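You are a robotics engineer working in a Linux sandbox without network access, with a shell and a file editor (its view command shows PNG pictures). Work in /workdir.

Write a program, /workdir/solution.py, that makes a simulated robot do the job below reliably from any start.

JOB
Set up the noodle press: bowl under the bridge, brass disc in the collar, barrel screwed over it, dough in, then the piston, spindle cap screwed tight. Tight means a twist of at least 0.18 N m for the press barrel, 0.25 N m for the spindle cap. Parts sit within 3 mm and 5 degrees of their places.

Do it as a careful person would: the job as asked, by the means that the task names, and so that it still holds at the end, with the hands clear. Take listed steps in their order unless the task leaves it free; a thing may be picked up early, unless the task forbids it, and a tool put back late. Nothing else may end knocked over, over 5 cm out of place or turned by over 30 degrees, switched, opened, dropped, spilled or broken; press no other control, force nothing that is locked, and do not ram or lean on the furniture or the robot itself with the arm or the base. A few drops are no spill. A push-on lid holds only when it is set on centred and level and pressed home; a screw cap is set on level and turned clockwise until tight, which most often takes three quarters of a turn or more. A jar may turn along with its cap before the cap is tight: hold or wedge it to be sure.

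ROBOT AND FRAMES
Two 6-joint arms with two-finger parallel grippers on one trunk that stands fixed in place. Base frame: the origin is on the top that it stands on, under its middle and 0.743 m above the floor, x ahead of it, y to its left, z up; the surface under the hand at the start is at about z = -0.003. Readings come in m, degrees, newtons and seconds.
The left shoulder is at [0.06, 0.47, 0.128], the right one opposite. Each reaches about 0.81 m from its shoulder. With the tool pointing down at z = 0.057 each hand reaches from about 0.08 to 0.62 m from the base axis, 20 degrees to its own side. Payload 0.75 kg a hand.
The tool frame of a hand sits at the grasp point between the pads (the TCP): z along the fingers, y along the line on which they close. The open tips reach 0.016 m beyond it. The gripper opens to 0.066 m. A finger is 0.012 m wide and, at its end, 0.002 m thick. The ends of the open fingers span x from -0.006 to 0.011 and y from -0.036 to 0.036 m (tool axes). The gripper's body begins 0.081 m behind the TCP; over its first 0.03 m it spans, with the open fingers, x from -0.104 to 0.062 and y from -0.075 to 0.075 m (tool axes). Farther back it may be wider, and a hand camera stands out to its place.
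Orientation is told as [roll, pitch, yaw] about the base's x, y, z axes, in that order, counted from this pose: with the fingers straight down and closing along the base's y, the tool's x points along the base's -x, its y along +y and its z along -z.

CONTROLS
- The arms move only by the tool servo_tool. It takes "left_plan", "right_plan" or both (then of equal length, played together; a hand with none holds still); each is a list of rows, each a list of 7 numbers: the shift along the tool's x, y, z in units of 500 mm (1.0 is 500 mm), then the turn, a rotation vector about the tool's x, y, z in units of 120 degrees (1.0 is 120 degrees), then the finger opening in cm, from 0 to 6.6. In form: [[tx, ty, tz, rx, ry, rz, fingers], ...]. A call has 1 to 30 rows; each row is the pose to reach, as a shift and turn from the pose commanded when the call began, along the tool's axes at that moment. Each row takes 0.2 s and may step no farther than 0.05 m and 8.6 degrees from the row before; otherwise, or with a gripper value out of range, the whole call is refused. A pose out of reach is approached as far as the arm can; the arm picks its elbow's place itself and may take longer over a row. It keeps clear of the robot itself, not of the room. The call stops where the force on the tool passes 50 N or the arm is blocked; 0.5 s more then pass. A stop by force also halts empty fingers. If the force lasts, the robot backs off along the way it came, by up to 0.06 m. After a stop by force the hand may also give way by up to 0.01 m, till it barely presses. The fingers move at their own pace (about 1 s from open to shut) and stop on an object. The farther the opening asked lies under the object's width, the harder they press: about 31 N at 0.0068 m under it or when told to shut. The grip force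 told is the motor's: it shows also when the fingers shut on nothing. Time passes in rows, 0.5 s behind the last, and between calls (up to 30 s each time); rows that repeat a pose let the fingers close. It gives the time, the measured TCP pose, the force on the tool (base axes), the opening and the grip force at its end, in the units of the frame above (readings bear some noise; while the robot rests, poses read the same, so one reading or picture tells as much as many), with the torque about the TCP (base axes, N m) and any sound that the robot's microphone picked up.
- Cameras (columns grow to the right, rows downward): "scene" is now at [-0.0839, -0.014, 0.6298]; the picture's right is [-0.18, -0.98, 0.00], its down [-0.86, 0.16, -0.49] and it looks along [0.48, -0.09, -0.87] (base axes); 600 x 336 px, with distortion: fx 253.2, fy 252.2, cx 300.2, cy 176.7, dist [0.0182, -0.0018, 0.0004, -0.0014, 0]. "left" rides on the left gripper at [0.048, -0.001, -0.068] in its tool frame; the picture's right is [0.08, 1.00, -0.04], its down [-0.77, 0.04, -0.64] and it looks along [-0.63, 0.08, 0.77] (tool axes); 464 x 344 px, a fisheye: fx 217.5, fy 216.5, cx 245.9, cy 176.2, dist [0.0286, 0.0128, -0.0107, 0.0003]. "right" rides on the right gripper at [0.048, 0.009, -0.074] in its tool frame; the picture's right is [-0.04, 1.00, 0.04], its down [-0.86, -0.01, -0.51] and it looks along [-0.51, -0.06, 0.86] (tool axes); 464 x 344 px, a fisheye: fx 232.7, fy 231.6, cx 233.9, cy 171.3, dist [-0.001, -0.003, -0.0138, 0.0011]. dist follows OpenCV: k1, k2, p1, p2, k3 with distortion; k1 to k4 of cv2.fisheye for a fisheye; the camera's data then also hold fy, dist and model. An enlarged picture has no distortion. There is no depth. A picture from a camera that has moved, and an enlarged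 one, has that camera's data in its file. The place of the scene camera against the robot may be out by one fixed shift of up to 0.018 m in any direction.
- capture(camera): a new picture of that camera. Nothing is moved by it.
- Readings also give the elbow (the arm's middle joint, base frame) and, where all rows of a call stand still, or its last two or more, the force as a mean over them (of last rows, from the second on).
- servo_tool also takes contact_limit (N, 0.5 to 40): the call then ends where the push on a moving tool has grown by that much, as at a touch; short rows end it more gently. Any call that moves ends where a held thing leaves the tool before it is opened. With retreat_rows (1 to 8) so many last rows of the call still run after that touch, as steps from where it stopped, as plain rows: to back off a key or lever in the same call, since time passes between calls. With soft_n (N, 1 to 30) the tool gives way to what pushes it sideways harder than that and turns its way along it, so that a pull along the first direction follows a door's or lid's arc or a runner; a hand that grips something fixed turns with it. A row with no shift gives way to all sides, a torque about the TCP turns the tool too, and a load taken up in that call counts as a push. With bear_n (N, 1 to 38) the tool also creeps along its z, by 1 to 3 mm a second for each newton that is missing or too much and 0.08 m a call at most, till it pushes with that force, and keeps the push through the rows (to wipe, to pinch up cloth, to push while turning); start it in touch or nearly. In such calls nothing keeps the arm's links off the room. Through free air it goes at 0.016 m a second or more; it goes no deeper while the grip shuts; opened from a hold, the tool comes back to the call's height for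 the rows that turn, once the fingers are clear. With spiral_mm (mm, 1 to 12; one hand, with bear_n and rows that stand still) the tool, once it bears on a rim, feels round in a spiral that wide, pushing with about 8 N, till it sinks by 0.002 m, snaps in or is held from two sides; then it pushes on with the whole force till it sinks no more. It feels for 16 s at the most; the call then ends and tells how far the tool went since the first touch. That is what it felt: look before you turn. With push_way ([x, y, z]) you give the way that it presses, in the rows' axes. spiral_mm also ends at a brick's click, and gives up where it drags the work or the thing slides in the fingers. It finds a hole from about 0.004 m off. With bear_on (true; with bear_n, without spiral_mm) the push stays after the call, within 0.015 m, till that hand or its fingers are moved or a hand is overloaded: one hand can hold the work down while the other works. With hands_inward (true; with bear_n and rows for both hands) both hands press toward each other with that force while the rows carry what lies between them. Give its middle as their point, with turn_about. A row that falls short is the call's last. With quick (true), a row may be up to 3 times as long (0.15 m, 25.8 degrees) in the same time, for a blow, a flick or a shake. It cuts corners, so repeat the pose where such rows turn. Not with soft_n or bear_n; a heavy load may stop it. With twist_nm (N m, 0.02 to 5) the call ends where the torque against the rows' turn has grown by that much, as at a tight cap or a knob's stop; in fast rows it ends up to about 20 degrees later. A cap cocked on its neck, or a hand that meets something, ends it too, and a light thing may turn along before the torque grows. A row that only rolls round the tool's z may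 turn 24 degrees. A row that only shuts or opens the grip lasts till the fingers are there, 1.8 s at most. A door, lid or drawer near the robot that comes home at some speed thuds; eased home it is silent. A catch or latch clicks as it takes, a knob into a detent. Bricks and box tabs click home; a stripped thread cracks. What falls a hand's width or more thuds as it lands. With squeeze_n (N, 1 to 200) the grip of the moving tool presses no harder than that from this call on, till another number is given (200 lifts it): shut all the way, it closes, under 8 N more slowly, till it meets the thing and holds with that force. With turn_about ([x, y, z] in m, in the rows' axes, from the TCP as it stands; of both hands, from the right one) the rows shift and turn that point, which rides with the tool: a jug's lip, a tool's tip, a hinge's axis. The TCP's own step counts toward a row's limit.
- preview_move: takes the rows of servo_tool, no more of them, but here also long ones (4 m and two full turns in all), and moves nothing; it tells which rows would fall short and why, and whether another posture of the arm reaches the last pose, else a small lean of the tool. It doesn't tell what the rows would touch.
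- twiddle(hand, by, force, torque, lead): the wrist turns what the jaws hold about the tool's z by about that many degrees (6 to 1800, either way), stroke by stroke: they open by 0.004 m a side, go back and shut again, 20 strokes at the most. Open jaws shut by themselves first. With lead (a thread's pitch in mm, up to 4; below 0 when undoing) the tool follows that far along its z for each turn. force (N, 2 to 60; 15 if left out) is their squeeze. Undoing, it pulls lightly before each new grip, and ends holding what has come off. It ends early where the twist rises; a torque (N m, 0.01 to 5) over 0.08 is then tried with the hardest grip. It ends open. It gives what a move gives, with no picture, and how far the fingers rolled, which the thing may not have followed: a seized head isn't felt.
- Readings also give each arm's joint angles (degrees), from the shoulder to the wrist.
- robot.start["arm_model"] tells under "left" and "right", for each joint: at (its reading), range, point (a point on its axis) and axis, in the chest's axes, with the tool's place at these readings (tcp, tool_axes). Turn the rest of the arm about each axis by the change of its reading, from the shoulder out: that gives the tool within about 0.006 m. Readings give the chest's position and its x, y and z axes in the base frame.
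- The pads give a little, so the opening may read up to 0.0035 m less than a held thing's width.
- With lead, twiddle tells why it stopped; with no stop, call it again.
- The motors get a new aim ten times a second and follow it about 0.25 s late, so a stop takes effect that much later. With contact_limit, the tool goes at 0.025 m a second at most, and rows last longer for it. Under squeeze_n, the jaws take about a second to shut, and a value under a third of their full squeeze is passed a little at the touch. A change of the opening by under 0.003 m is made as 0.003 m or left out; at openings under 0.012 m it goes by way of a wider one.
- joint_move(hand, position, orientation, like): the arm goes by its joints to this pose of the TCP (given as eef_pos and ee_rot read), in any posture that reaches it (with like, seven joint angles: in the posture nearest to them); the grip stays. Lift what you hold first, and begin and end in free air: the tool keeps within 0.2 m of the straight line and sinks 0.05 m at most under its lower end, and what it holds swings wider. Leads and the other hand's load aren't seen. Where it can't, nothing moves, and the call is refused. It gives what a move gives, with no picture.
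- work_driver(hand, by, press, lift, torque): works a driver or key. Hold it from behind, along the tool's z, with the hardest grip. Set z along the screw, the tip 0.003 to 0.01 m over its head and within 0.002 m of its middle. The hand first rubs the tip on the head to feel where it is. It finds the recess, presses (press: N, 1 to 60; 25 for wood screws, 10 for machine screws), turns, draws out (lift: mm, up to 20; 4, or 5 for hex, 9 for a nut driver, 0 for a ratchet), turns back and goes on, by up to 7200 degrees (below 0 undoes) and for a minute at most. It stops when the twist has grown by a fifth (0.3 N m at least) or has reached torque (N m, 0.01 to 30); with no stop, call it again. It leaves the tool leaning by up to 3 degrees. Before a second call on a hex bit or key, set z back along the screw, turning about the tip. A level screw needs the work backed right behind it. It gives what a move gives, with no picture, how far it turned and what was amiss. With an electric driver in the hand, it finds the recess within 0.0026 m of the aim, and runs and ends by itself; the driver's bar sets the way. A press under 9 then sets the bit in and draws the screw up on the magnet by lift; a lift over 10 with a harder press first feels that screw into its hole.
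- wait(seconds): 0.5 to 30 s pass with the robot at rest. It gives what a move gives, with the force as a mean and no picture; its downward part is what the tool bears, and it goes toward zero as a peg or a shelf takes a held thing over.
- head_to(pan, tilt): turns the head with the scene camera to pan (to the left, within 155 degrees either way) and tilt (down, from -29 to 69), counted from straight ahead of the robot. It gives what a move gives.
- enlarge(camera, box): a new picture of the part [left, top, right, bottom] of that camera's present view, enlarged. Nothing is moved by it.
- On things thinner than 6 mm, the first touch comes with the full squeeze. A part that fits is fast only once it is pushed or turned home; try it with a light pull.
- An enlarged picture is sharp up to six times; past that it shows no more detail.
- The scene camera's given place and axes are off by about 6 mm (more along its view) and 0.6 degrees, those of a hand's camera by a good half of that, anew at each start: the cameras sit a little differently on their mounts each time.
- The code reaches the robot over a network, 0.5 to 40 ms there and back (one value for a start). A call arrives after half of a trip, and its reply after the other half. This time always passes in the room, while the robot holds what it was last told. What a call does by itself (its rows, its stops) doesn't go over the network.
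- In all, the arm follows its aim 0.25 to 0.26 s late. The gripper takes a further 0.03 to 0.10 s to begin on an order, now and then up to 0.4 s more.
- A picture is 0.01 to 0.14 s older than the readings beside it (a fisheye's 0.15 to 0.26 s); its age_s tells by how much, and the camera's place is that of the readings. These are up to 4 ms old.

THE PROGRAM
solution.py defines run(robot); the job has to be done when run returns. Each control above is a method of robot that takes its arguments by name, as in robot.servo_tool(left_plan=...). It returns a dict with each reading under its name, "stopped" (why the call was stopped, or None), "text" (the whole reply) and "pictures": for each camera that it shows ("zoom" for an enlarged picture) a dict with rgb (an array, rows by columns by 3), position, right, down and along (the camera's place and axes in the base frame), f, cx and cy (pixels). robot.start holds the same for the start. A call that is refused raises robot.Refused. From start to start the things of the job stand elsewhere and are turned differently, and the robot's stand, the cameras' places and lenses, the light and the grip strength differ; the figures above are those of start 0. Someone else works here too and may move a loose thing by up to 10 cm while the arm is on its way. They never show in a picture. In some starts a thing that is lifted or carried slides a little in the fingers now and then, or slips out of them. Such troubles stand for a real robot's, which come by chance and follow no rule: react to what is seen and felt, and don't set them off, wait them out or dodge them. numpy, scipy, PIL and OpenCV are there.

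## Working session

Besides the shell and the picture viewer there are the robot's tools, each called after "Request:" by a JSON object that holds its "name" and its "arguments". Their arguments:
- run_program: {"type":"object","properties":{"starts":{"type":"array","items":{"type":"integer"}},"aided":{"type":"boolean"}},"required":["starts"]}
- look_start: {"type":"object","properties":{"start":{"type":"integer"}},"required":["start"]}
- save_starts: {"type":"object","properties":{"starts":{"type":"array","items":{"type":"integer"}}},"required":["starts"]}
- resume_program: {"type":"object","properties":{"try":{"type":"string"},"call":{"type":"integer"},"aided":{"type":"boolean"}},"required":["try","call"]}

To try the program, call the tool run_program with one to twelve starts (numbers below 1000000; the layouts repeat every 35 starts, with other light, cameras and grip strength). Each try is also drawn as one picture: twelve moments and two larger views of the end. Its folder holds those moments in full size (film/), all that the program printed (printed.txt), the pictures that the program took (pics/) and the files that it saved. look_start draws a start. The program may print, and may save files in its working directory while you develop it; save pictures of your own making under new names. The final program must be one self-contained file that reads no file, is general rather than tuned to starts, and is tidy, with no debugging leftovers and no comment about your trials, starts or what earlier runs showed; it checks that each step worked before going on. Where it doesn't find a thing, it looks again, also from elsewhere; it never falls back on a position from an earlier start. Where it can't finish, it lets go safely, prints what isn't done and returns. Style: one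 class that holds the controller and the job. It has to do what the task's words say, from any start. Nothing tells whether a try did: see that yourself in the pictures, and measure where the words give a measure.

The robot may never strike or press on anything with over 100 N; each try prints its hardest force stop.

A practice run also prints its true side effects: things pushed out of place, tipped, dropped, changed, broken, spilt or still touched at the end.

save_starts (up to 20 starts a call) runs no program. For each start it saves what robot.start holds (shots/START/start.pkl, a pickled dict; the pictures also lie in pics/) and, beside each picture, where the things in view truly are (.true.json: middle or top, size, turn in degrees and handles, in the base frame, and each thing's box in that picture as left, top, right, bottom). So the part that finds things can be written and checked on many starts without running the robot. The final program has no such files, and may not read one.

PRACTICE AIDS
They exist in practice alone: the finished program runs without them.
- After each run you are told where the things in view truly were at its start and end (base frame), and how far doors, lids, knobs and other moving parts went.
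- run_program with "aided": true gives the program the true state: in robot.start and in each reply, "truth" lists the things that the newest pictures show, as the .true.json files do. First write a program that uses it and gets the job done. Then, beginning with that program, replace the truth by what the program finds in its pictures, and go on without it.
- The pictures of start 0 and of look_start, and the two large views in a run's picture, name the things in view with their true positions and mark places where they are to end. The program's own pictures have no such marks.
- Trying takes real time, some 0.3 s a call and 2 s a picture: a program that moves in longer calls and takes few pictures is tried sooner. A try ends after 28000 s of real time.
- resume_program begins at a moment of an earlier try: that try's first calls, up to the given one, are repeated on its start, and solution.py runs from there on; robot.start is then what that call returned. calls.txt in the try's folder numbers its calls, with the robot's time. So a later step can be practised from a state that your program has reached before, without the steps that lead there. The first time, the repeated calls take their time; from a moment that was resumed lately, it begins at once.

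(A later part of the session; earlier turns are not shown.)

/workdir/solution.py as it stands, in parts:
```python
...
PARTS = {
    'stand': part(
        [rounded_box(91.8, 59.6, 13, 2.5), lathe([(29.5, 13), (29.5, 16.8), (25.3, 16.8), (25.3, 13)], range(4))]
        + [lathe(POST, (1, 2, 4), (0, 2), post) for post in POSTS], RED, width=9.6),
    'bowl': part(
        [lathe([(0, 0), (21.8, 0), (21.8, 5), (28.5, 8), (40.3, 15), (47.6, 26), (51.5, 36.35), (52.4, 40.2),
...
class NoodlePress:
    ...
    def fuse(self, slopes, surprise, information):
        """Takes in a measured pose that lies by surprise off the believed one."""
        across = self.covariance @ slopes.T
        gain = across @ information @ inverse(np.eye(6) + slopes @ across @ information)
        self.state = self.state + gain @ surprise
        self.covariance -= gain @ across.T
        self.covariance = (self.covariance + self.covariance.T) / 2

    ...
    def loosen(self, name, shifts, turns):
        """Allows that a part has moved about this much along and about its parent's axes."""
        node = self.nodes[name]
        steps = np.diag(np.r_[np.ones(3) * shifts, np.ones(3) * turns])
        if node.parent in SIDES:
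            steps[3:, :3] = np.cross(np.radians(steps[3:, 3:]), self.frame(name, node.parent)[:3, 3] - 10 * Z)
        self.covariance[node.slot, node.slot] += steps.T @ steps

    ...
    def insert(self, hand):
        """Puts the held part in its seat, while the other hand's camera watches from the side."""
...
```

```bash
cd /workdir && cat src/f_belief.py src/g_look.py
```

```text
# ---------------------------------------------------------------- the controller and the job

APPROACH = 55
BOARD = 9.7
WORKTOP = (660, 570)
MATCH = 0.45
SETBACKS = 14


class NoodlePress:
    """A step that does not work out raises RuntimeError; run() then makes room, looks round and takes it up again."""

    def __init__(self, robot):
        self.robot = robot
        self.random = np.random.default_rng(0)
        self.state, self.covariance, self.nodes = np.zeros(0), np.zeros((0, 0)), {}
        self.board = Record(rays=None, sides=np.zeros((1, 3)))
        self.todo = list(ORDER)
        self.missed = []
        self.add('size', [2.5])
        self.add('height', [7])
        self.arms = {}
        for hand, side in SIDES.items():
            tool = tool_pose(robot.start, hand)
            joints = solve(side, inverse(SHOULDERS[hand]) @ tool)
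            self.arms[hand] = Record(side=side, reading=joints, command=joints, opening=66, width=66, load=None,
                                     taken_at=None, calibrated=False)
            self.add(hand, [1.3, 0.7, 0.7, 3, 2, 3, *SLACK])
            self.add(hand + ' base', [5, 5, 1.5, 0.5, 0.5, 0.1], SHOULDERS[hand])
            self.add(hand + ' camera', [2.5, 2.5, 3, 0.4, 0.4, 0.4],
                     inverse(tool) @ camera_pose(robot.start['pictures'][hand]), hand)
        robot.head_to(pan=0, tilt=62)
        self.add('scene camera', [7, 7, 9, 0.5, 0.5, 0.5], camera_pose(robot.capture(camera='scene')['pictures']['scene']))

    @staticmethod
    def expect(condition, otherwise):
        if not condition:
            raise RuntimeError(otherwise)

    # ------------------------------------------------------------ belief: a Kalman filter over a tree of frames

    def add(self, name, doubts, local=np.eye(4), parent=None):
        """Starts the belief about something afresh, with these standard deviations."""
        if name not in self.nodes:
            self.nodes[name] = Record(slot=slice(len(self.state), len(self.state) + len(doubts)))
            self.state, self.covariance = np.pad(self.state, (0, len(doubts))), np.pad(self.covariance, (0, len(doubts)))
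        node = self.nodes[name]
        node.local, node.parent, node.known = local, parent, True
        self.state[node.slot] = self.covariance[node.slot] = self.covariance[:, node.slot] = 0
        self.covariance[node.slot, node.slot] = np.diag(np.square(doubts))

    def size(self):
        return 1 + self.state[0] / 100

    def top(self):
        """Height of the board."""
        return BOARD + self.state[1]

    def joints(self, hand):
        """The true joint angles: their readings, plus fixed offsets, plus a slack that changes with the posture."""
        return self.arms[hand].reading + self.state[self.nodes[hand].slot].reshape(2, 6).sum(0)

    def frame(self, name, within=None):
        if within:
            return inverse(self.frame(within)) @ self.frame(name)
        if name in SIDES:
            return self.frame(name + ' base') @ chain(SIDES[name], self.joints(name))[0]
        node = self.nodes[name]
        local = nudged(node.local, self.state[node.slot])
        return self.frame(node.parent) @ local if node.parent else local

    def posture(self, hand, tool):
        return solve(SIDES[hand], inverse(self.frame(hand + ' base')) @ tool)

    def balls(self, hand, joints, opening):
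        return arm_balls(SIDES[hand], self.frame(hand + ' base'), joints, opening)

    def slopes(self, quantity):
        """Derivative by the state of the pose that quantity() gives."""
        state, middle = self.state, quantity()
        result = np.zeros((6, len(state)))
        for i, step in enumerate(np.eye(len(state)) * 0.01):
            self.state = state + step
            moved = quantity()
            if not np.array_equal(moved, middle):
                result[:, i] = offset(moved, middle) / 0.01
        self.state = state
        return result

    def fuse(self, slopes, surprise, information):
        """Takes in a measured pose that lies by surprise off the believed one."""
        across = self.covariance @ slopes.T
        gain = across @ information @ inverse(np.eye(6) + slopes @ across @ information)
        self.state = self.state + gain @ surprise
        self.covariance -= gain @ across.T
        self.covariance = (self.covariance + self.covariance.T) / 2

    def attach(self, name, parent, symmetry=np.eye(4)):
        """From now on the part moves with the parent; its axes are counted anew by one of its symmetries."""
        node, symmetry = self.nodes[name], scaled(symmetry, self.size())
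        change = np.eye(len(self.state))
        change[node.slot] = self.slopes(lambda: self.frame(name, parent) @ symmetry)
        self.covariance = change @ self.covariance @ change.T
        node.local, node.parent, self.state[node.slot] = self.frame(name, parent) @ symmetry, parent, 0

    def loosen(self, name, shifts, turns):
        """Allows that a part has moved about this much along and about its parent's axes."""
        node = self.nodes[name]
        steps = np.diag(np.r_[np.ones(3) * shifts, np.ones(3) * turns])
        if node.parent in SIDES:
            steps[3:, :3] = np.cross(np.radians(steps[3:, 3:]), self.frame(name, node.parent)[:3, 3] - 10 * Z)
        self.covariance[node.slot, node.slot] += steps.T @ steps

    def read(self, reply):
        for hand, arm in self.arms.items():
            reading = solve(arm.side, inverse(SHOULDERS[hand]) @ tool_pose(reply, hand))
            told = np.delete(reply[hand + '_joint angles'], 2)
            reading = reading if np.abs(reading - told).max() < 1 else told
            kept = np.exp(-0.005 - np.abs(reading - arm.reading).max() / 30)
            slack = slice(self.nodes[hand].slot.start + 6, self.nodes[hand].slot.stop)
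            self.state[slack] *= kept
            self.covariance[slack] *= kept
            self.covariance[:, slack] *= kept
            self.covariance[slack, slack] += (1 - kept ** 2) * np.diag(np.square(SLACK))
            arm.reading, arm.width = reading, 1000 * reply[hand + '_width']

    def parts(self, but=()):
        """The parts whose places are known."""
        return [name for name in PARTS if name in self.nodes and self.nodes[name].known and name not in but]

    def points(self, name, within=None):
        return apply(self.frame(name, within), PARTS[name].skin * self.size())

    def shape(self, name):
        hand = self.nodes[name].parent
        if name == 'dough' and hand in SIDES:
            squash, across = np.clip(1 - (self.arms[hand].width + 0.5) / self.span(name, 0), 0, 0.5), self.frame(hand, name)[:, 1]
            return puck(*DOUGH, np.eye(4) - squash * np.outer(across, across))
        return PARTS[name].shape

    def floor(self, points, margin=0):
        """Height of the board or the table under the points."""
        return self.top() - BOARD * (points[:, :2] @ self.board.sides[:, :2].T + self.board.sides[:, 2] > margin).any(1)

    # ------------------------------------------------------------ looking

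    def snap(self, camera, points):
        """An enlarged picture round the points; None if they are out of view."""
        lens = self.robot.start['pictures'][camera]
        points = apply(inverse(self.frame(camera + ' camera')), points)
        pixels = raw_pixels(lens, points)
        per_mm = lens['f'] / norm(points.mean(0))
        middle, half = (pixels.max(0) + pixels.min(0)) / 2, np.ptp(pixels, axis=0) / 2 + 8 * per_mm
        half = np.maximum(half, max(50 * per_mm, 30))
        low, high = (np.clip(middle + k * half, 0, lens['rgb'].shape[1::-1]).astype(int) for k in (-1, 1))
        if (high - low).min() < 20:
            return None
        try:
            data = self.robot.enlarge(camera=camera, box=np.r_[low, high].tolist())['pictures']['zoom']
        except self.robot.Refused:
            return None
        return picture(data['rgb'], data['f'], (data['cx'], data['cy']))

    def cover(self, eye, name, postures=None):
        """A function that tells which points the arms and the other parts hide from the eye."""
        postures = {hand: self.joints(hand) for hand in SIDES} | (postures or {})
        balls = np.vstack([self.balls(hand, postures[hand], arm.width) for hand, arm in self.arms.items()])
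        others = [(other, inverse(self.frame(other)) / self.size()) for other in self.parts(but=[name])]

        def covered(points):
            result = behind_balls(balls, points, eye, 2)
            for other, inward in others:
                ends, start = apply(inward, points), apply(inward, eye)
                near = ~result & passes_near(PARTS[other].skin, ends, start)
                if near.any():
                    result[near] = hidden(self.shape(other), ends[near], start)
            return result
        return covered

    def sighting(self, camera, name):
        """The pose in a camera's frame at which a part of nominal size would look like the real one."""
        return scaled(self.frame(name, camera + ' camera'), 1 / self.size())

    def measure(self, camera, view, name, astray):
        """Fits a part to a picture and takes that in if it matches.

        If it matches poorly where it is believed to be, it is tried about that many mm and degrees astray.
        """
        eye, size, guess = self.frame(camera + ' camera'), self.size(), self.sighting(camera, name)
        covered = self.cover(eye[:3, 3], name)
        view.covered = lambda points: covered(apply(eye, points * size))
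        slopes = self.slopes(lambda: self.sighting(camera, name))
        spread = slopes @ self.covariance @ slopes.T
        fit = near = locate(view, self.shape(name), guess, spread, self.random)
        if astray and near.score < MATCH + 0.12:
            far = locate(view, self.shape(name), guess, spread + astray ** 2 * np.eye(6), self.random)
            fit = far if far.score > near.score + 0.12 and far.share > 0.7 * near.share else near
        moved = fit is not near or fit.oddness > 25
        fit.good = fit.score >= MATCH + 0.08 * moved and (
            name not in TOLD_BY_TINT or purity(view, PARTS[name].tint, apply(fit.place, PARTS[name].skin)) > 0.45)
        if fit.good:
            for mover in [name] * moved + ['stand'] * (moved and self.nodes[name].parent in PARTS):
                self.loosen(mover, norm(fit.surprise[:3]), norm(fit.surprise[3:]))
            self.fuse(slopes, fit.surprise, fit.information)
        return fit

    def look(self, camera, *names, margin=0, astray=4):
        """Measures parts in one picture; tells whether it showed them all."""
        points = np.vstack([self.points(name)[::7] for name in names])
        view = self.snap(camera, points + margin * unit(points - points.mean(0)))
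        return bool(view) and all([self.measure(camera, view, name, astray).good for name in names])

    def check_bracket(self, hand):
        """Measures by the fingertips how a hand's camera sits; tells whether it could."""
        shape, guess = fingertips(self.arms[hand].width), self.frame(hand, hand + ' camera')
        view = self.snap(hand, apply(self.frame(hand), np.vstack([solid.corners for solid in shape])))
        if not view:
            return False
        view.covered = lambda points: apply(inverse(guess), points)[:, 2] < -16
        slopes = self.slopes(lambda: self.frame(hand, hand + ' camera'))
        fit = locate(view, shape, guess, slopes @ self.covariance @ slopes.T, self.random)
        self.fuse(slopes, fit.surprise, fit.information * (fit.score > MATCH))
        return fit.score > MATCH

    def vantages(self, hand, centre):
        """Postures in which a hand's camera has a point in view, ahead of the fingertips."""
        found = []
        for bearing, dip, roll, distance in grid(range(0, 360, 20), (25, 45, 70), (0, 90, 180, 270), (110, 180, 280)):
            tool = shift(centre) @ spin(bearing * Z) @ spin((90 + dip) * Y) @ spin(roll * Z) @ shift(-25, 0, -distance)
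            joints = self.posture(hand, tool)
            if leeway(joints) > 8:
                found.append(Record(joints=joints, dip=dip, distance=distance, eye=apply(tool, (50, 0, -72))))
        return found

    def calibrate(self, hand):
        """Looks at the stand from postures that differ widely, which shows how arm and camera are off."""
        room, taken, seen, checked = self.room(hand), [], 0, False
        choices = [choice.joints for choice in self.vantages(hand, self.points('stand').mean(0))
                   if choice.dip > 30 and self.clearance(hand, room, choice.joints) > 40]
        while seen < 3:
            self.expect(choices and len(taken) < seen + 3, 'the stand is not seen')
            here = self.joints(hand)
            taken.append(max(choices, key=lambda joints: -0.4 * np.abs(joints - here).max() + min(
                [np.abs(joints - other).clip(max=80).sum() for other in taken], default=0)))
            self.travel(hand, taken[-1])
            checked = checked or self.check_bracket(hand)
            seen += self.look(hand, 'stand', margin=25 if seen else 55)
        self.arms[hand].calibrated = True

    def watch(self, hand, centre, *names, dip=25):
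        """Takes a free hand to where its camera shows the parts well, looking down by about dip, and measures them."""
        def effort(choice):
            return choice.distance / 200 + abs(choice.dip - dip) / 60 + np.abs(choice.joints - here).max() / 150
        room, here, choices = self.room(hand), self.joints(hand), []
        for choice in sorted(self.vantages(hand, centre), key=effort):
            if len(choices) < 24 and self.clearance(hand, room, choice.joints) > 35:
                choice.blocked = sum(self.cover(choice.eye, name, {hand: choice.joints})(self.points(name)[::11]).mean()
                                     for name in names)
                choices.append(choice)
        choices.sort(key=lambda choice: effort(choice) + 3 * choice.blocked)
        self.arms[hand].opening = 66
        for _ in range(3):
            if choices:
                self.travel(hand, choices[0].joints)
                if self.look(hand, *names, margin=5):
                    return True
                choices = [choice for choice in choices if angle(choice.eye - centre, choices[0].eye - centre) > 20]
        return False

    # ------------------------------------------------------------ finding

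    def plan_view(self, camera):
        """The work top as seen straight down from a camera's place, at a pixel to the millimetre."""
        eye, top, (far, left) = self.frame(camera + ' camera'), self.top(), WORKTOP
        rgb = np.zeros((far, 2 * left, 3), np.uint8)
        flat = inverse(eye)[:3] @ [[0, -1, far], [-1, 0, left], [0, 0, top], [0, 0, 1]]
        for x, y in grid((0, far / 2), (-left, -left / 3, left / 3)):
            tile = self.snap(camera, grid((x, x + far / 2), (y, y + left * 2 / 3), [top]))
            if tile:
                warp = np.vstack([tile.focal * flat[:2] + np.outer(tile.centre, flat[2]), flat[2]])
                cv2.warpPerspective(tile.rgb, warp, rgb.shape[1::-1], rgb, cv2.INTER_LINEAR | cv2.WARP_INVERSE_MAP,
                                    cv2.BORDER_TRANSPARENT)
        view = picture(rgb, eye[2, 3] - top, (left - eye[1, 3], far - eye[0, 3]))
        view.frame = pose(-np.c_[Y, X, Z], eye[:3, 3])
        return view

    def find_board(self, view):
        """Notes in which directions the scene camera sees the corners of the blue board."""
        _, labels, stats, _ = cv2.connectedComponentsWithStats(
            cv2.morphologyEx(np.uint8(tinted(view, BLUE)), cv2.MORPH_OPEN, np.ones((9, 9))))
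        pixels = np.argwhere((stats[:, cv2.CC_STAT_AREA] > 20000)[labels] & (labels > 0))
        self.expect(len(pixels), 'the board is not seen')
        corners = cv2.boxPoints(cv2.minAreaRect(np.float32(pixels[:, ::-1]))) - view.centre
        self.board.rays = apply(inverse(self.frame('scene camera')) @ view.frame, np.c_[corners, [view.focal] * 4])

    def ground(self, name):
        """Takes in that a loose part rests on the board or on the table, unless it is unclear on which."""
        eye, points = self.frame('scene camera'), self.points(name)
        rays = self.board.rays @ eye[:3, :3].T
        self.board.sides = ConvexHull(eye[:2, 3] + rays[:, :2] / rays[:, 2:] * (self.top() - eye[2, 3])).equations
        gaps, other = (points[:, 2] - self.floor(points, margin) for margin in (12, -12))
        foot = PARTS[name].skin[gaps < gaps.min() + 2].mean(0)
        slopes = self.slopes(lambda: shift(apply(self.frame(name), foot * self.size()) - self.top() * Z))
        gap = gaps[gaps < gaps.min() + 1].mean()
        if other.min() - gap < 2 and gap ** 2 < 9 * ((slopes @ self.covariance @ slopes.T)[2, 2] + 4):
            self.fuse(slopes, np.r_[-gap * Z, 0, 0, 0], np.diag([0, 0, 0.4, 0, 0, 0]))

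    def seek(self, camera, names):
        """Searches all of the work top that a camera sees for the parts, the large ones first."""
        view = self.plan_view(camera)
        relative = inverse(self.frame(camera + ' camera')) @ view.frame
        if self.board.rays is None:
            self.find_board(view)
        for name in sorted(names, key=lambda name: -len(PARTS[name].skin)):
            free = np.ones(view.rgb.shape[:2], bool)
            for other in self.parts():
                points = apply(inverse(relative), self.points(other, camera + ' camera'))
                free &= ~(blot(view, points) & tinted(view, PARTS[other].tint))
            places = [self.frame(camera + ' camera') @ relative @ scaled(place, self.size())
                      for place in search(view, PARTS[name], free, 0.12 if name == 'stand' else 0.35, self.random)]
            for place in [place for place in places if cdist([place[:3, 3]], TRUNK[:, :3]).min() > 90][:3]:
                self.add(name, [20, 20, 20, 5, 5, 5], place)
                ray = np.r_[unit(self.sighting(camera, name)[:3, 3]), 0, 0, 0]
                self.fuse(self.slopes(lambda: self.sighting(camera, name)), np.zeros(6), (np.eye(6) - np.outer(ray, ray)) / 16)
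                self.nodes[name].known = self.look(camera, name, margin=10, astray=0)
                if self.nodes[name].known:
                    self.ground(name)
                    break

    def survey(self):
        """Makes sure of the loose parts. What is not where it was is sought, if need be with the hands' cameras too."""
        def missing():
            return [name for name in PARTS if name not in self.parts()]
        for name in self.parts():
            if not self.nodes[name].parent:
                self.loosen(name, 0.5, 0.5)
                self.nodes[name].known = self.look('scene', name, margin=10, astray=0)
                if self.nodes[name].known:
                    self.ground(name)
        wanted = self.todo[0]
        if wanted in missing() and wanted in self.nodes and 'stand' not in missing():
            if norm((self.frame(wanted) - self.seat(wanted))[:2, 3]) < 60:
                self.recheck(wanted)
        if missing():
            self.seek('scene', [name for name in missing() if self.missed.count(name) % 3 < 2])
        for waist, hand in itertools.product((55, 25), SIDES):
            if {'stand', wanted} & set(missing()):
                self.travel(hand, LOOKOUT + [waist, 0, 0, 0, 0, 0])
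                self.seek(hand, missing())
                self.park(hand)
        for name in ('stand', wanted):
            self.expect(name not in missing(), f'the {name} is not found')
```

```bash
cd /workdir && cat src/h_move.py src/i_job.py
```

```text
    # ------------------------------------------------------------ moving

    def room(self, hand, but=(), partner=True):
        """What a hand has to keep clear of."""
        other = OTHER[hand]
        posture = self.joints(other) if partner else PARKED
        names = self.parts(but=[*but, self.arms[hand].load])
        return Record(tree=cKDTree(np.vstack([self.points(name) for name in names] + [TRUNK[:1, :3]])),
                      robot=np.vstack([TRUNK, self.balls(other, posture, self.arms[other].width)]))

    def clearance(self, hand, room, joints, opening=66, load=None):
        """The least gap round an arm in a posture; load are the points of what it holds, in the tool's frame."""
        balls = self.balls(hand, joints, opening)
        if load is not None:
            load = apply(self.frame(hand + ' base') @ chain(SIDES[hand], joints)[0], load)
            balls = np.vstack([balls, np.c_[load, np.full(len(load), 3)]])
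        centres = balls[:, :3]
        gaps = [room.tree.query(centres, distance_upper_bound=90)[0], centres[:, 2] - self.floor(centres, 4),
                (cdist(centres, room.robot[:, :3]) - room.robot[:, 3]).min(1) - 15]
        return (np.min(gaps, 0) - balls[:, 3]).min()

    def play(self, hand, path, touching=False, **options):
        """Runs an arm through true postures, each joint led by its friction; returns why it was stopped."""
        arm = self.arms[hand]
        path = np.array(path) - self.joints(hand) + arm.reading
        for piece in np.array_split(path, 1 + (len(path) - 1) // 29):
            origin, before, run, rows = inverse(chain(arm.side, arm.command)[0]), arm.reading, np.zeros(6), []
            for joints in piece:
                step = np.where(np.abs(joints - before) > 0.06, joints - before, 0)
                run, before = np.where(run * step < 0, step, run + step), before + step
                arm.command = np.where(step != 0, joints + FRICTION * np.sign(step), arm.command)
                row = origin @ chain(arm.side, arm.command)[0]
                rows.append(np.r_[row[:3, 3] / 500, turn_vector(row) / 120, arm.opening / 10].tolist())
            reply = self.robot.servo_tool(**{hand + '_plan': rows + rows[-1:]}, **options)
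            self.read(reply)
            if reply['stopped']:
                arm.command = arm.reading
                return reply['stopped']
            if not touching:
                lead = np.clip(arm.command - arm.reading, -FRICTION, FRICTION)
                arm.command = arm.reading + np.where(np.abs(run) > 0.4, FRICTION * np.sign(run), lead)
        return None

    def move(self, hand, path, touching=False):
        stopped = self.play(hand, path, touching)
        self.expect(not stopped, stopped)
        self.expect(not self.arms[hand].load or self.holding(hand), f'the {self.arms[hand].load} has slipped out')

    def steps(self, hand, postures):
        """Postures close enough together to be rows, along straight lines between the given ones."""
        path = []
        for a, b in zip(postures, postures[1:]):
            tools = [chain(SIDES[hand], joints)[0] for joints in np.linspace(a, b, 7)]
            moves = np.array([offset(*pair) for pair in zip(tools, tools[1:])]).reshape(-1, 2, 3)
            path += list(np.linspace(a, b, 2 + int(6 * (norm(moves, axis=2) / [30, 5.8]).max()))[1:])
        return path

    def travel(self, hand, goal):
        """Moves an arm to a posture through free air."""
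        arm, start, room = self.arms[hand], self.joints(hand), self.room(hand)
        if np.abs(goal - start).max() < 0.5:
            return
        load = self.points(arm.load, hand)[::9] if arm.load else None

        def gap(joints):
            return self.clearance(hand, room, joints, max(arm.width, arm.opening), load)
        ends = [(start, gap(start) - 2), (goal, gap(goal) - 2)]
        routes = [[start, goal]]
        for _ in range(150):
            bulge = self.random.uniform([-30, -50, -40, 0, -20, 0], [30, 0, 40, 0, 20, 0]) * self.random.uniform(0.2, 1)
            shares = np.sort(self.random.uniform(-0.2, 1.2, self.random.integers(1, 3)).clip(0, 1))
            routes.append([start, *((start + s * (goal - start) + bulge).clip(LOWEST, HIGHEST) for s in shares), goal])
        routes.sort(key=lambda route: norm(np.diff(route, axis=0), axis=1).sum())
        for margin, route in itertools.product((35, 15), routes):
            path = self.steps(hand, route)
            if all(gap(joints) > min(margin, *(least + 0.7 * np.abs(joints - end)[:3].max() for end, least in ends))
                   for joints in self.random.permutation(path)):
                return self.move(hand, path)
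        raise RuntimeError('there is no free way')

    def reach(self, hand, tool, stride=20, touching=False):
        """Moves the tool straight to a pose."""
        start = self.frame(hand)
        move = offset(tool, start)
        count = 1 + int(max(norm(move[:3]) / stride, norm(move[3:]) / 5))
        path = [self.posture(hand, nudged(start, move * (i + 1) / count)) for i in range(count)]
        self.expect(min(map(leeway, path)) > -6, 'a pose is out of reach')
        self.move(hand, path, touching)

    def settle(self, hand, tool, spot, onward, tolerance):
        """Brings a spot of the tool exactly to where it is in a pose, from which the tool will go onward.

        The joints stick and jump, so each takes a slow run-up in the direction in which it will go on.
        """
        goal = self.posture(hand, tool)
        run_up = RUN_UP * np.where(self.posture(hand, shift(5 * onward) @ tool) > goal, 1, -1)
        for count in range(8):
            aim = goal + 0.4 * (count > 1) * (self.joints(hand) - goal)
            self.move(hand, self.steps(hand, [self.joints(hand), aim - run_up]) + list(np.linspace(aim - run_up, aim, 6)))
            miss = offset(tool @ shift(spot), self.frame(hand) @ shift(spot))
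            if norm(np.r_[miss[:3] - 0.75 * onward * (miss[:3] @ onward), 0.5 * miss[3:]]) < tolerance * (1 + count / 7):
                return

    def grip(self, hand, opening, **options):
        self.arms[hand].opening = float(np.clip(opening, 0, 66))
        rows = [[0, 0, 0, 0, 0, 0, self.arms[hand].opening / 10]] * 3
        self.read(self.robot.servo_tool(**{hand + '_plan': rows}, **options))

    def park(self, hand):
        self.arms[hand].opening = 66
        if np.abs(self.joints(hand) - PARKED).max() > 5:
            self.travel(hand, PARKED)

    # ------------------------------------------------------------ planning grips

    def seat(self, name, above=0):
        return self.frame(PARTS[name].base) @ shift(0, 0, (PARTS[name].seat + above) * self.size())

    def seated(self, name, above, aside, tilt=4):
        """Whether a part is believed to be no farther than that from its seat."""
        place = inverse(self.seat(name)) @ self.frame(name)
        return -4 < place[2, 3] < above and norm(place[:2, 3]) < aside and angle(place[:3, 2], Z) < tilt

    def span(self, name, spare):
        """The opening that leaves this much to spare on either side of a part."""
        return min(66, PARTS[name].width * self.size() + 2 * spare)

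    def strain(self, hand, room, tool, opening, rise):
        """How awkward it is to work at a tool pose, to rise from it and to back off; infinite if that can't be done."""
        postures = [self.posture(hand, tool)]
        if leeway(postures[0]) < 0:
            return np.inf
        postures += [self.posture(hand, tool @ shift(0, 0, -back)) for back in (15, APPROACH)]
        postures.append(self.posture(hand, shift(0, 0, rise) @ tool))
        free = min(map(leeway, postures))
        if free < 0 or np.ptp(postures, axis=0).max() > 45:
            return np.inf
        gap = min(self.clearance(hand, room, joints, opening) for joints in postures[:3])
        if gap < -3:
            return np.inf
        return 3 * np.exp(-gap / 2) + np.exp(-free / 8) + np.square(postures[0][[3, 5]] / 180).sum()

    def holds(self, name, place, rise=40, present=False):
        """For each hand and lean, the easiest way to hold a part at a place."""
        best, size = {}, self.size()
        for hand in SIDES:
            room = self.room(hand, but=[] if present else [name], partner=False)
            for (lean, grip), symmetry in itertools.product(PARTS[name].grips.items(), PARTS[name].symmetries):
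                grip = scaled(symmetry @ grip, size)
                cost = self.strain(hand, room, place @ grip, self.span(name, 7 if present else 4), rise)
                if cost < best.get((hand, lean), Record(cost=np.inf)).cost:
                    best[hand, lean] = Record(hand=hand, grip=grip, symmetry=symmetry, cost=cost)
        return best

    @staticmethod
    def leg(takes, puts):
        """The cheapest hold that serves at both ends of a carry, with its cost."""
        return min(((take.cost + puts[key].cost + (key[1] / 40) ** 2, take) for key, take in takes.items() if key in puts),
                   key=lambda item: item[0], default=(np.inf, None))

    def free_spots(self, name):
        """A few places well apart on the board where a part can stand clear of the others, the roomiest first."""
        radius = norm(PARTS[name].skin[:, :2], axis=1).max() * self.size()
        spots = grid(range(160, 480, 15), range(-300, 301, 15), [self.top()])
        spots = spots[self.floor(spots, -min(radius, 40) - 10) == self.top()]
        gaps = self.room('left', but=[name]).tree.query(spots + 20 * Z)[0] - radius
        order, chosen = np.argsort(np.abs(spots[:, 1]) / 10 - gaps.clip(max=70)), []
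        for spot in spots[order[gaps[order] > 12]]:
            if len(chosen) < 7 and all(norm(spot - other) > 70 for other in chosen):
                chosen.append(spot)
        return [shift(spot) for spot in chosen]

    def route(self, name):
        """How to take up a part, and where to stand it for a new grip if it can't go straight to its seat."""
        facts = PARTS[name]
        takes = self.holds(name, self.frame(name), present=True)
        puts = self.holds(name, self.seat(name, facts.drop), facts.entry - facts.drop + 30)
        routes = [(*self.leg(takes, puts), None)]
        if takes and routes[0][0] > 7:
            for spot in self.free_spots(name):
                stops = self.holds(name, spot)
                cost, hold = self.leg(takes, stops)
                routes.append((cost + self.leg(stops, puts)[0] + 2, hold, spot))
        return min(routes, key=lambda route: route[0])

    # ------------------------------------------------------------ handling

    def holding(self, hand):
        arm = self.arms[hand]
        return 0.45 * self.span(arm.load, 0) < arm.width < self.span(arm.load, 2)

    def sight(self, hand, name, margin):
        """Makes sure with a hand's camera that a part is still where the hand is going."""
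        self.loosen('stand' if self.nodes[name].parent else name, 0.7, 0.8)
        if not self.look(hand, name, margin=margin):
            self.forget(name)
            raise RuntimeError(f'the {name} is not where it was')

    def forget(self, name):
        """Has a loose part sought anew."""
        if not self.nodes[name].parent:
            self.nodes[name].known = False
            self.missed.append(name)

    def grasp(self, hand, name, grip):
        """Shuts a hand on a part, at a tool pose in the part's frame."""
        arm, mark = self.arms[hand], 'bridge' if name == 'stand' else name
        self.travel(hand, self.posture(hand, self.frame(name) @ grip @ shift(0, 0, -APPROACH)))
        self.sight(hand, mark, 20)
        for other in self.parts(but=[name]):
            if not self.nodes[other].parent and cdist(self.points(other)[::9], self.points(name)[::9]).min() < 45:
                self.look(hand, other, margin=10, astray=0)
        arm.opening = self.span(name, 7)
        self.expect(self.clearance(hand, self.room(hand), self.posture(hand, self.frame(name) @ grip), arm.opening) > -4,
                    f'there is no room to take the {name} this way')
        self.reach(hand, self.frame(name) @ grip @ shift(0, 0, -32))
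        self.sight(hand, mark, 5)
        tool = self.frame(name) @ grip
        self.settle(hand, tool @ shift(0, 0, -22), 10 * Z, tool[:3, 2], 1.3)
        self.reach(hand, tool, stride=4)
        self.grip(hand, 0, squeeze_n=PARTS[name].squeeze)

    def pick(self, name, hold):
        hand, arm = hold.hand, self.arms[hold.hand]
        self.grasp(hand, name, hold.grip)
        self.attach(name, hand, hold.symmetry)
        self.loosen(name, 1.5, 4)
        arm.load, arm.taken_at = name, self.frame(hand)
        self.expect(self.holding(hand), f'the {name} is not in the hand')
        self.reach(hand, shift(0, 0, 40) @ self.frame(hand), stride=10)
        self.look(hand, name, margin=10)

    def carry(self, hand, place, rise):
        """Brings the held part to rise above a place, turned as suits the arm."""
        name, room, here = self.arms[hand].load, self.room(hand, partner=False), self.joints(hand)
        rated = []
        for symmetry in PARTS[name].symmetries:
            tool = place @ inverse(self.frame(name, hand) @ scaled(symmetry, self.size()))
            joints = self.posture(hand, shift(rise * place[:3, 2]) @ tool)
            rated.append((self.strain(hand, room, shift(0, 0, 4) @ tool, self.span(name, 4), rise - 4)
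                          + np.abs(joints - here).max() / 200, symmetry, joints))
        cost, symmetry, joints = min(rated, key=lambda item: item[0])
        self.expect(cost < np.inf, f'the {name} is held awkwardly')
        self.attach(name, hand, symmetry)
        self.travel(hand, joints)
        self.loosen(name, [1, 0.3, 1], [1, 3, 1])

    def lower(self, hand, place, clear, tolerance):
        """Lines the held part up at clear above a place, and sets it down there."""
        name = self.arms[hand].load
        tool, up = place @ self.frame(hand, name), place[:3, 2]
        self.settle(hand, shift(clear * up) @ tool, self.frame(name, hand)[:3, 3], -up, tolerance)
        self.reach(hand, shift(-2 * up) @ tool, stride=2.5, touching=True)

    def release(self, hand):
        arm = self.arms[hand]
        name, arm.load = arm.load, None
        self.attach(name, None)
        self.grip(hand, max(self.span(name, 4), arm.width + 6), squeeze_n=200)
        self.loosen(name, 1.5, 2)
        self.reach(hand, self.frame(hand) @ shift(0, 0, -APPROACH + 10), stride=10)

    def set_down(self, hand, spot):
        self.carry(hand, spot, 35)
        self.look(hand, self.arms[hand].load, margin=10)
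        self.lower(hand, spot, 12, 3)
        self.release(hand)

    def insert(self, hand):
        """Puts the held part in its seat, while the other hand's camera watches from the side."""
        name, other = self.arms[hand].load, OTHER[hand]
        facts = PARTS[name]
        self.carry(hand, self.seat(name, facts.drop), facts.entry - facts.drop + 30)
        self.look(hand, name, margin=10)
        self.expect(self.watch(other, self.seat(name, facts.entry)[:3, 3], facts.base, name),
                    f'the {name} is not seen over the press')
        for _ in range(6):
            self.reach(hand, self.seat(name, facts.entry + 10) @ self.frame(hand, name), stride=8)
            self.loosen(name, 0.3, 0.5)
            for camera in (hand, other):
                self.look(camera, facts.base, name)
            self.lower(hand, self.seat(name, facts.drop), facts.entry - facts.drop + 5, 0.7)
            self.jostle(name)
            if self.look(other, facts.base, name) and self.seated(name, facts.drop + 2.5, facts.play, 6):
                break
            self.reach(hand, shift(0, 0, 5) @ self.frame(hand), stride=3)
            self.jostle(name)
        else:
            raise RuntimeError(f'the {name} does not go in')
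        self.release(hand)
        self.expect(self.confirm(name, other, hand), f'the {name} does not sit right')

    def jostle(self, name):
        """Allows for the play that a touch takes up, in a part and in what is under it."""
        self.loosen(name, 0.4, 0.8)
        self.loosen('stand', [0.3, 0.3, 0.05], [0.1, 0.1, 0.3])
        if 'bridge' not in self.todo:
            self.loosen('bridge', [0.3, 0.3, 0.1], 0.4)

    def confirm(self, name, beside, above):
        """Checks with the cameras of two hands that a part that was let go sits in its seat."""
        facts = PARTS[name]
        self.jostle(name)
        self.look(beside, facts.base)
        sunken = facts.drop > 10
        seen = self.look(beside, name, astray=0 if sunken else 4)
        if sunken:
            stuck = self.frame(name)
            self.add(name, [1, 1, 1.5, 1.5, 1.5, 1], shift(0, 0, facts.seat * self.size()), facts.base)
            if self.watch(above, self.seat(name, facts.entry)[:3, 3], facts.base, name, dip=90):
                seen = True
            else:
                self.add(name, [2] * 6, stuck)
        else:
            self.look(above, facts.base)
            seen = self.look(above, name) or seen
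        good = seen and self.seated(name, 2.5 + bool(facts.twist) * facts.drop, facts.play + 0.4)
        self.attach(name, facts.base if good else None)
        self.nodes[name].known = seen
        return good

    def recheck(self, name):
        """Looks whether a part that was lost over the press has fallen into its seat or lies on it."""
        facts = PARTS[name]
        above, beside = sorted(SIDES, key=lambda hand: norm(self.frame('stand', hand + ' base')[:3, 3]))
        self.add(name, [3, 3, 3, 5, 5, 5], pose(self.frame(name)[:3, :3], self.seat(name, facts.drop)[:3, 3]))
        for hand, dip in ((above, 90), (beside, 25)):
            self.watch(hand, self.seat(name, facts.entry)[:3, 3], facts.base, dip=dip)
        self.confirm(name, beside, above)
        self.make_room()
```

```bash
cd /workdir && cat src/j_screw.py; cat dev/tail.py; cat dev/full.py; cat dev/mk.py
```

```text
    # ------------------------------------------------------------ screwing

    def strokes(self, hand, name):
        """For some leans, the grips, 6 degrees apart, of a hand's longest clockwise stroke on a part.

        The barrel is pinched, so a leaning hand swings round it. The cap's bar is only driven by the fingers' edges,
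        so a leaning hand just rolls.
        """
        place, room, longest = self.pivot(name), self.room(hand, but=[name], partner=False), {}
        x, y, _ = -(inverse(place) @ SHOULDERS[hand])[:3, 3]
        for lean in (0, 10, 20, 30):
            tilt, run, before = spin((180 - lean) * Y), [], None
            for step in range(0, 720, 6):
                if name == 'cap':
                    grip = spin(np.degrees(np.arctan2(y, x)) * Z) @ tilt @ spin(step * Z)
                else:
                    grip = spin(-step * Z) @ tilt
                joints, back = (self.posture(hand, place @ grip @ shift(0, 0, -d)) for d in (0, 32))
                if min(leeway(joints), leeway(back)) < 0 or self.clearance(hand, room, joints) < 5:
                    run = []
                    continue
                run = run + [grip] if run and np.abs(joints - before).max() < 20 else [grip]
                before, longest[lean] = joints, max(longest.get(lean, []), run, key=len)
        return longest

    def plan_screwing(self, name):
        """The hand and stroke that turn a part, and the grip by which the other hand holds a post of the stand."""
        strokes = [(lean / 2 - len(grips), hand, grips) for hand in SIDES for lean, grips in self.strokes(hand, name).items()]
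        braces, best = [scaled(brace, self.size()) for brace in BRACES], (np.inf,)
        for effort, hand, grips in sorted(strokes, key=lambda stroke: stroke[0]):
            if effort + 1 < best[0]:
                room = self.room(OTHER[hand])
                sweep = [self.balls(hand, self.posture(hand, self.pivot(name) @ grip), 66) for grip in grips[::3]]
                room.robot = np.vstack([TRUNK, np.vstack(sweep) + [0, 0, 0, 8]])
                for brace in braces:
                    cost = effort + self.strain(OTHER[hand], room, self.frame('stand') @ brace, self.span('stand', 7), 0)
                    best = min(best, (cost, hand, grips, brace), key=lambda plan: plan[0])
        self.expect(best[0] < np.inf, f'the {name} is out of reach')
        return best[1:]

    def pivot(self, name):
        """The point at which a part is turned, with the axes of what it is screwed onto."""
        return pose(self.seat(name)[:3, :3], apply(self.frame(name), PARTS[name].turned_at * self.size() * Z))

    def stroke(self, hand, name, grips):
        """Turns a part through the grips; tells how far it went and whether its twist stopped the hand."""
        arm, pinched = self.arms[hand], name == 'barrel'
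        if not pinched:
            bar = self.frame(name, PARTS[name].base)[:3, 0]
            grips = grips[np.argmin([abs(grip[:3, 1] @ bar) for grip in grips[:30]]):]
        arm.opening = 66 if pinched else 26
        self.travel(hand, self.posture(hand, self.pivot(name) @ grips[0] @ shift(0, 0, -38)))
        self.sight(hand, name, 5)
        pivot = self.pivot(name)
        self.settle(hand, pivot @ grips[0] @ shift(0, 0, -28), 10 * Z, (pivot @ grips[0])[:3, 2], 1.6)
        self.reach(hand, pivot @ grips[0], stride=5)
        if pinched:
            self.grip(hand, 0, squeeze_n=200)
        path = np.array([self.posture(hand, pivot @ shift(0, 0, -pinched * (2 + i * PITCH / 60)) @ grip)
                         for i, grip in enumerate(grips)])
        stopped = self.play(hand, path, touching=True, twist_nm=PARTS[name].twist)
        turned = 6 * np.abs(path - self.joints(hand)).max(1).argmin() - (0 if pinched else 22)
        self.grip(hand, 66 if pinched else 44)
        self.reach(hand, self.frame(hand) @ shift(0, 0, -36), stride=10)
        self.attach(name, PARTS[name].base, spin(-turned * Z) @ shift(0, 0, -turned * PITCH / 360))
        self.loosen(name, [0, 0, 1], [0, 0, 10])
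        self.loosen('stand', [1, 1, 0.1], [0.2, 0.2, 1])
        self.jostle(name)
        self.look(hand, 'bridge', name)
        return turned, 'torque' in (stopped or '')

    def screw(self, name):
        """Turns a part until its twist stops the hand twice at the same place, and checks that it is down on its seat."""
        facts = PARTS[name]
        hand, grips, brace = self.plan_screwing(name)
        other, total, stopped = OTHER[hand], 0, False
        self.grasp(other, 'stand', brace)
        self.loosen('stand', [1.5, 1.5, 0.3], [0.3, 0.3, 1.5])
        while total < 1400:
            self.expect(self.arms[other].width > self.span('stand', -2.5), 'the stand is not held')
            before, (turned, stopped) = stopped, self.stroke(hand, name, grips)
            if before and stopped and turned < 35:
                break
            total += max(turned, 80)
        self.grip(other, self.span('stand', 7))
        self.reach(other, self.frame(other) @ shift(0, 0, -APPROACH), stride=10)
        self.loosen('stand', [1, 1, 0.3], [0.3, 0.3, 1])
        self.loosen(name, [0.5, 0.5, 1.5], 1)
        self.expect(self.watch(other, self.frame(name)[:3, 3], facts.base, name), f'the {name} is not seen')
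        if not self.seated(name, facts.drop - 1, 4):
            self.attach(name, None)
        self.expect(self.seated(name, 1.3, 2.5), f'the {name} is not screwed down')

    # ------------------------------------------------------------ the job

    def advance(self):
        """Takes the next step: gets to know an arm, hands a part on, puts it in or screws it tight."""
        self.survey()
        for hand, arm in self.arms.items():
            if not arm.calibrated:
                return self.calibrate(hand)
        name = self.todo[0]
        if self.nodes[name].parent != PARTS[name].base:
            cost, hold, spot = self.route(name)
            if cost == np.inf:
                for other in self.parts(but=['stand']):
                    self.forget(other)
                raise RuntimeError(f'there is no way to take the {name}')
            self.pick(name, hold)
            if spot is not None:
                return self.set_down(hold.hand, spot)
            self.insert(hold.hand)
            if PARTS[name].twist:
                return None
        elif PARTS[name].twist:
            self.screw(name)
        return self.todo.remove(name)

    def unload(self, hand):
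        """Puts what a hand still holds back where it was taken; what it has lost will be sought."""
        arm, name = self.arms[hand], self.arms[hand].load
        self.grip(hand, 0)
        lost = not self.holding(hand)
        if not lost:
            self.reach(hand, shift(0, 0, 30) @ self.frame(hand), stride=10)
            self.park(OTHER[hand])
            self.travel(hand, self.posture(hand, shift(0, 0, 40) @ arm.taken_at))
            self.reach(hand, arm.taken_at, stride=4, touching=True)
        self.release(hand)
        self.nodes[name].known = not lost

    def make_room(self):
        """Empties the hands and takes them out of the way."""
        for hand, arm in self.arms.items():
            if arm.load:
                self.unload(hand)
        for hand, arm in self.arms.items():
            if self.clearance(hand, self.room(hand, partner=False), self.joints(hand), arm.width) < 8:
                self.grip(hand, arm.width + 10, squeeze_n=200)
                self.reach(hand, self.frame(hand) @ shift(0, 0, -30), stride=10)
        for hand in sorted(SIDES, key=lambda hand: -self.clearance(hand, self.room(hand, partner=False), self.joints(hand))):
            self.park(hand)

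    def run(self):
        setbacks = 0
        while setbacks < SETBACKS + 3:
            try:
                self.make_room()
                if not self.todo or setbacks >= SETBACKS:
                    break
                self.advance()
            except (RuntimeError, self.robot.Refused) as trouble:
                print('Setback:', trouble)
                setbacks += 1
        print('Not done: ' + ', '.join(self.todo) if self.todo else 'The noodle press is set up.')


def run(robot):
    NoodlePress(robot).run()


import pickle,time,traceback,os
np.set_printoptions(suppress=True,precision=2,linewidth=200)
TRUE={'noodle press stand':'stand','blue-rimmed bowl':'bowl','press bridge':'bridge','brass noodle disc':'disc','rice dough roll':'dough','green piston':'piston','press barrel':'barrel','spindle cap':'cap','slotted steel disc':'steel disc'}
def tpose(t):
    c=np.array(t['centre'])*1000; R=turn(t['yaw']*Z)
    if t['tilt']>45: R=R@turn(t['tilt']*X)
    return pose(R,c-R[:,2]*t['size'][2]*500)
class Spy:
    def __init__(s,r): s._r=r; s.start=r.start; s.Refused=r.Refused; s.n=0; s.z=-1; s.truth={}; s.last=r.start; s.t=0; s.take(r.start)
    def take(s,r):
        s.fresh=set()
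        for t in r.get('truth') or []: s.truth[TRUE.get(t['name'],t['name'])]=t; s.fresh.add(TRUE.get(t['name']))
        if 'left_width' in r: s.last=r; s.t=r['time']
    def __getattr__(s,k):
        def f(**kw):
            s.n+=1
            try: r=getattr(s._r,k)(**kw)
            except s.Refused as e: LOG('REFUSED',s.n,k,e); raise
            s.z+=k=='enlarge'; s.take(r)
            if k=='servo_tool':
                x=[l for l in r['text'].split('\n') if l and not l.startswith(('time','left_','right_','chest','head','left joints','right joints'))]
                if x: LOG('TEXT',s.n,x)
            return r
        return f
LOGF=[]
def LOG(*a):
    if not LOGF: LOGF.append(open('log.txt','w'))
    import re; print(re.sub(' +',' ',' '.join(map(str,a))).replace('[ ','[').replace(' ]',']'),file=LOGF[0],flush=True)
class Dev(NoodlePress):
    def __init__(s,robot):
        s.fits=[]; s.moves=[]; s.t0=time.time(); super().__init__(Spy(robot))
    def err(s,name):
        t=s.robot.truth.get(name)
        if not t or name not in s.robot.fresh: return ''
        T=s.frame(name); c=apply(T,[0,0,PARTS[name].skin[:,2].max()/2*s.size()])
        return f"err {(c-np.array(t['centre'])*1000).round(1)} tilt {angle(T[:3,2],Z):.1f}/{t['tilt']}"
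    def measure(s,camera,view,name,*a,**k):
        g=s.sighting(camera,name); shape=s.shape(name)
        sl=s.slopes(lambda:s.sighting(camera,name)); sp=sl@s.covariance@sl.T
        snap=pickle.dumps({k:getattr(s,k) for k in('state','nodes','arms','board')})
        f=super().measure(camera,view,name,*a,**k)
        LOG(f'  {s.robot.n} look {camera} {name} {"sc" if f.good else "BAD"} {f.score:.2f} sh {f.share:.2f} odd {f.oddness:.0f}',f.surprise.round(1),s.err(name))
        s.fits.append(dict(n=s.robot.n,z=s.robot.z,camera=camera,name=name,guess=g,spread=sp,fit=vars(f),focal=view.focal,centre=view.centre,snap=snap,parent=s.nodes[name].parent,truth=s.robot.truth.get(name) if name in s.robot.fresh else None,px=trace(view,shape,f.place).pixels.astype(np.float32)))
        return f
    def play(s,hand,path,touching=False,**k):
        a=s.arms[hand]; q0=a.reading; want=path[-1]-s.joints(hand)+a.reading; c0=a.command
        r=super().play(hand,path,touching,**k)
        e=offset(chain(a.side,a.reading)[0],chain(a.side,want)[0]); m=offset(chain(a.side,want)[0],chain(a.side,q0)[0])
        LOG(f'  {s.robot.n} move {hand} n{len(path)} t{s.robot.t}',m[:3].round(),'miss',e.round(1),'F',np.round(s.robot.last[hand+'_contact_force']),'Mz',s.robot.last[hand+'_ft_torque'][2],'w',round(a.width,1),k or '')
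        s.moves.append(dict(h=hand,q0=q0,want=want,q=a.reading,c0=c0,c=a.command,n=len(path),touching=touching,load=a.load,F=s.robot.last[hand+'_contact_force'],M=s.robot.last[hand+'_ft_torque'],call=s.robot.n))
        return r
    def settle(s,hand,tool,spot,onward,*a,**k):
        n=s.robot.n; r=super().settle(hand,tool,spot,onward,*a,**k); LOG(f'  {s.robot.n} settled in {s.robot.n-n}',offset(s.frame(hand)@shift(spot),tool@shift(spot)).round(1)); return r
    def grip(s,hand,opening,**k):
        r=super().grip(hand,opening,**k); LOG(f'  {s.robot.n} grip {hand} {opening:.1f} -> {s.arms[hand].width:.1f}',s.robot.last[hand+'_grip_force']); return r
    def seated(s,name,*a,**k):
        r=super().seated(name,*a,**k); p=inverse(s.seat(name))@s.frame(name); LOG(f'= {s.robot.n} seated {name} {r}',p[:3,3].round(1),round(angle(p[:3,2],Z),1)); return r
    def route(s,name,*a,**k):
        r=super().route(name,*a,**k); LOG(f'= route {name} cost {r[0]:.1f}',r[1] and (r[1].hand,round(180-angle(r[1].grip[:3,2],Z))),None if r[2] is None else r[2][:3,3]); return r
    def seek(s,camera,names):
        super().seek(camera,names); LOG(f'= {s.robot.n} seek {camera}',[(n,s.frame(n)[:3,3].round().tolist(),round(angle(s.frame(n)[:3,2],Z))) if n in s.parts() else (n,None) for n in names])
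    def check_bracket(s,hand):
        r=super().check_bracket(hand); LOG(f'= {s.robot.n} bracket {hand} {r}',s.state[s.nodes[hand+' camera'].slot].round(1)); return r
    def calibrate(s,hand):
        super().calibrate(hand); LOG(f'= {s.robot.n} calibrated {hand}',*[s.state[s.nodes[hand+k].slot][:6].round(1) for k in('',' base',' camera')])
    def plan_screwing(s,name):
        r=super().plan_screwing(name); LOG(f'= {s.robot.n} screwing {name}',r[0],len(r[1]),round(180-angle(r[1][0][:3,2],Z)),r[2] is not None and (round(180-angle(r[2][:3,2],Z)),r[2][2,0]>0)); return r
    def stroke(s,hand,name,grips):
        r=super().stroke(hand,name,grips); LOG(f'= {s.robot.n} stroke',*r,(inverse(s.seat(name))@s.frame(name))[:3,3].round(1)); return r
    def guarded(s,f):
        try: return f()
        except RuntimeError as e: LOG(f'== {s.robot.n} t{s.robot.t} SETBACK',e,[x.name for x in traceback.extract_tb(e.__traceback__)][2:]); raise
    def make_room(s): return s.guarded(super().make_room)
    def advance(s):
        s.checkpoint(s.todo[0]); return s.guarded(super().advance)
    def note(s,*a): LOG(f'== {s.robot.n} t{s.robot.t} real{time.time()-s.t0:.0f} cpu{time.process_time():.0f} top{s.top():.1f} size{s.size():.3f}',*a)
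    def checkpoint(s,tag):
        s.note('checkpoint',tag); pickle.dump(({k:v for k,v in vars(s).items() if k not in('robot','fits','moves','t0')},{c:{k:(v if k!='rgb' else v.shape) for k,v in p.items()} for c,p in s.robot.start['pictures'].items()},s.robot.n),open(f'ck_{s.robot.n}_{tag}.pkl','wb'))
    def save(s): pickle.dump(s.fits,open('fits.pkl','wb')); pickle.dump(s.moves,open('moves.pkl','wb'))
def tr(s,*names):
    s.robot.capture(camera='scene'); LOG('   truth',[(n,(np.array(s.robot.truth[n]['centre'])*1000).round().tolist(),s.robot.truth[n]['yaw'],s.robot.truth[n]['tilt']) for n in names if n in s.robot.fresh])
def restore(robot):
    import base64,zlib
    d,p,n=pickle.loads(zlib.decompress(base64.b64decode(CK))); s=Dev.__new__(Dev); vars(s).update(d); s.fits=[]; s.moves=[]; s.t0=time.time()
    for v in p.values(): v['rgb']=np.zeros(v['rgb'],np.uint8)
    s.robot=Spy(robot); s.robot.n=n; s.robot.start={**robot.start,'pictures':p}; return s
def main(s): s.run()
def run(robot):
    s=restore(robot) if 'CK' in globals() else Dev(robot)
    try: main(s)
    except Exception: LOG(traceback.format_exc()); print(traceback.format_exc()[-600:])
    s.note('end',s.todo); s.save()

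# mk.py [exp.py [checkpoint.pkl]] : builds solution.py
import sys,glob,base64,zlib
s=''.join(open(f).read() for f in sorted(glob.glob('/workdir/src/*.py')))
if len(sys.argv)>1: s+=open('/workdir/dev/tail.py').read()+open(sys.argv[1]).read()
if len(sys.argv)>2: s+='\nCK=%r\n'%base64.b64encode(zlib.compress(open(sys.argv[2],'rb').read())).decode()
compile(s,'solution.py','exec'); open('/workdir/solution.py','w').write(s); print(s.count('\n'),'lines',len(s))
```

```bash
cd /workdir && python3 - <<'E'
import sys; sys.path.insert(0,'/workdir/dev'); from ed import *
sub('g',"""        if fit.good:
            for mover in [name] * moved + ['stand'] * (moved and self.nodes[name].parent in PARTS):
                self.loosen(mover, norm(fit.surprise[:3]), norm(fit.surprise[3:]))
            self.fuse(slopes, fit.surprise, fit.information)
""","""        if fit.good and moved:
            for mover in [name, 'stand'] if self.nodes[name].parent in PARTS else [name]:
                self.loosen(mover, norm(fit.surprise[:3]), norm(fit.surprise[3:]))
        if fit.good:
            self.fuse(slopes, fit.surprise, fit.information)
""")
E
python3 dev/mk.py dev/full.py; python3 -m pyflakes solution.py 2>/dev/null | head
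```

```text
1460 lines 78855
```

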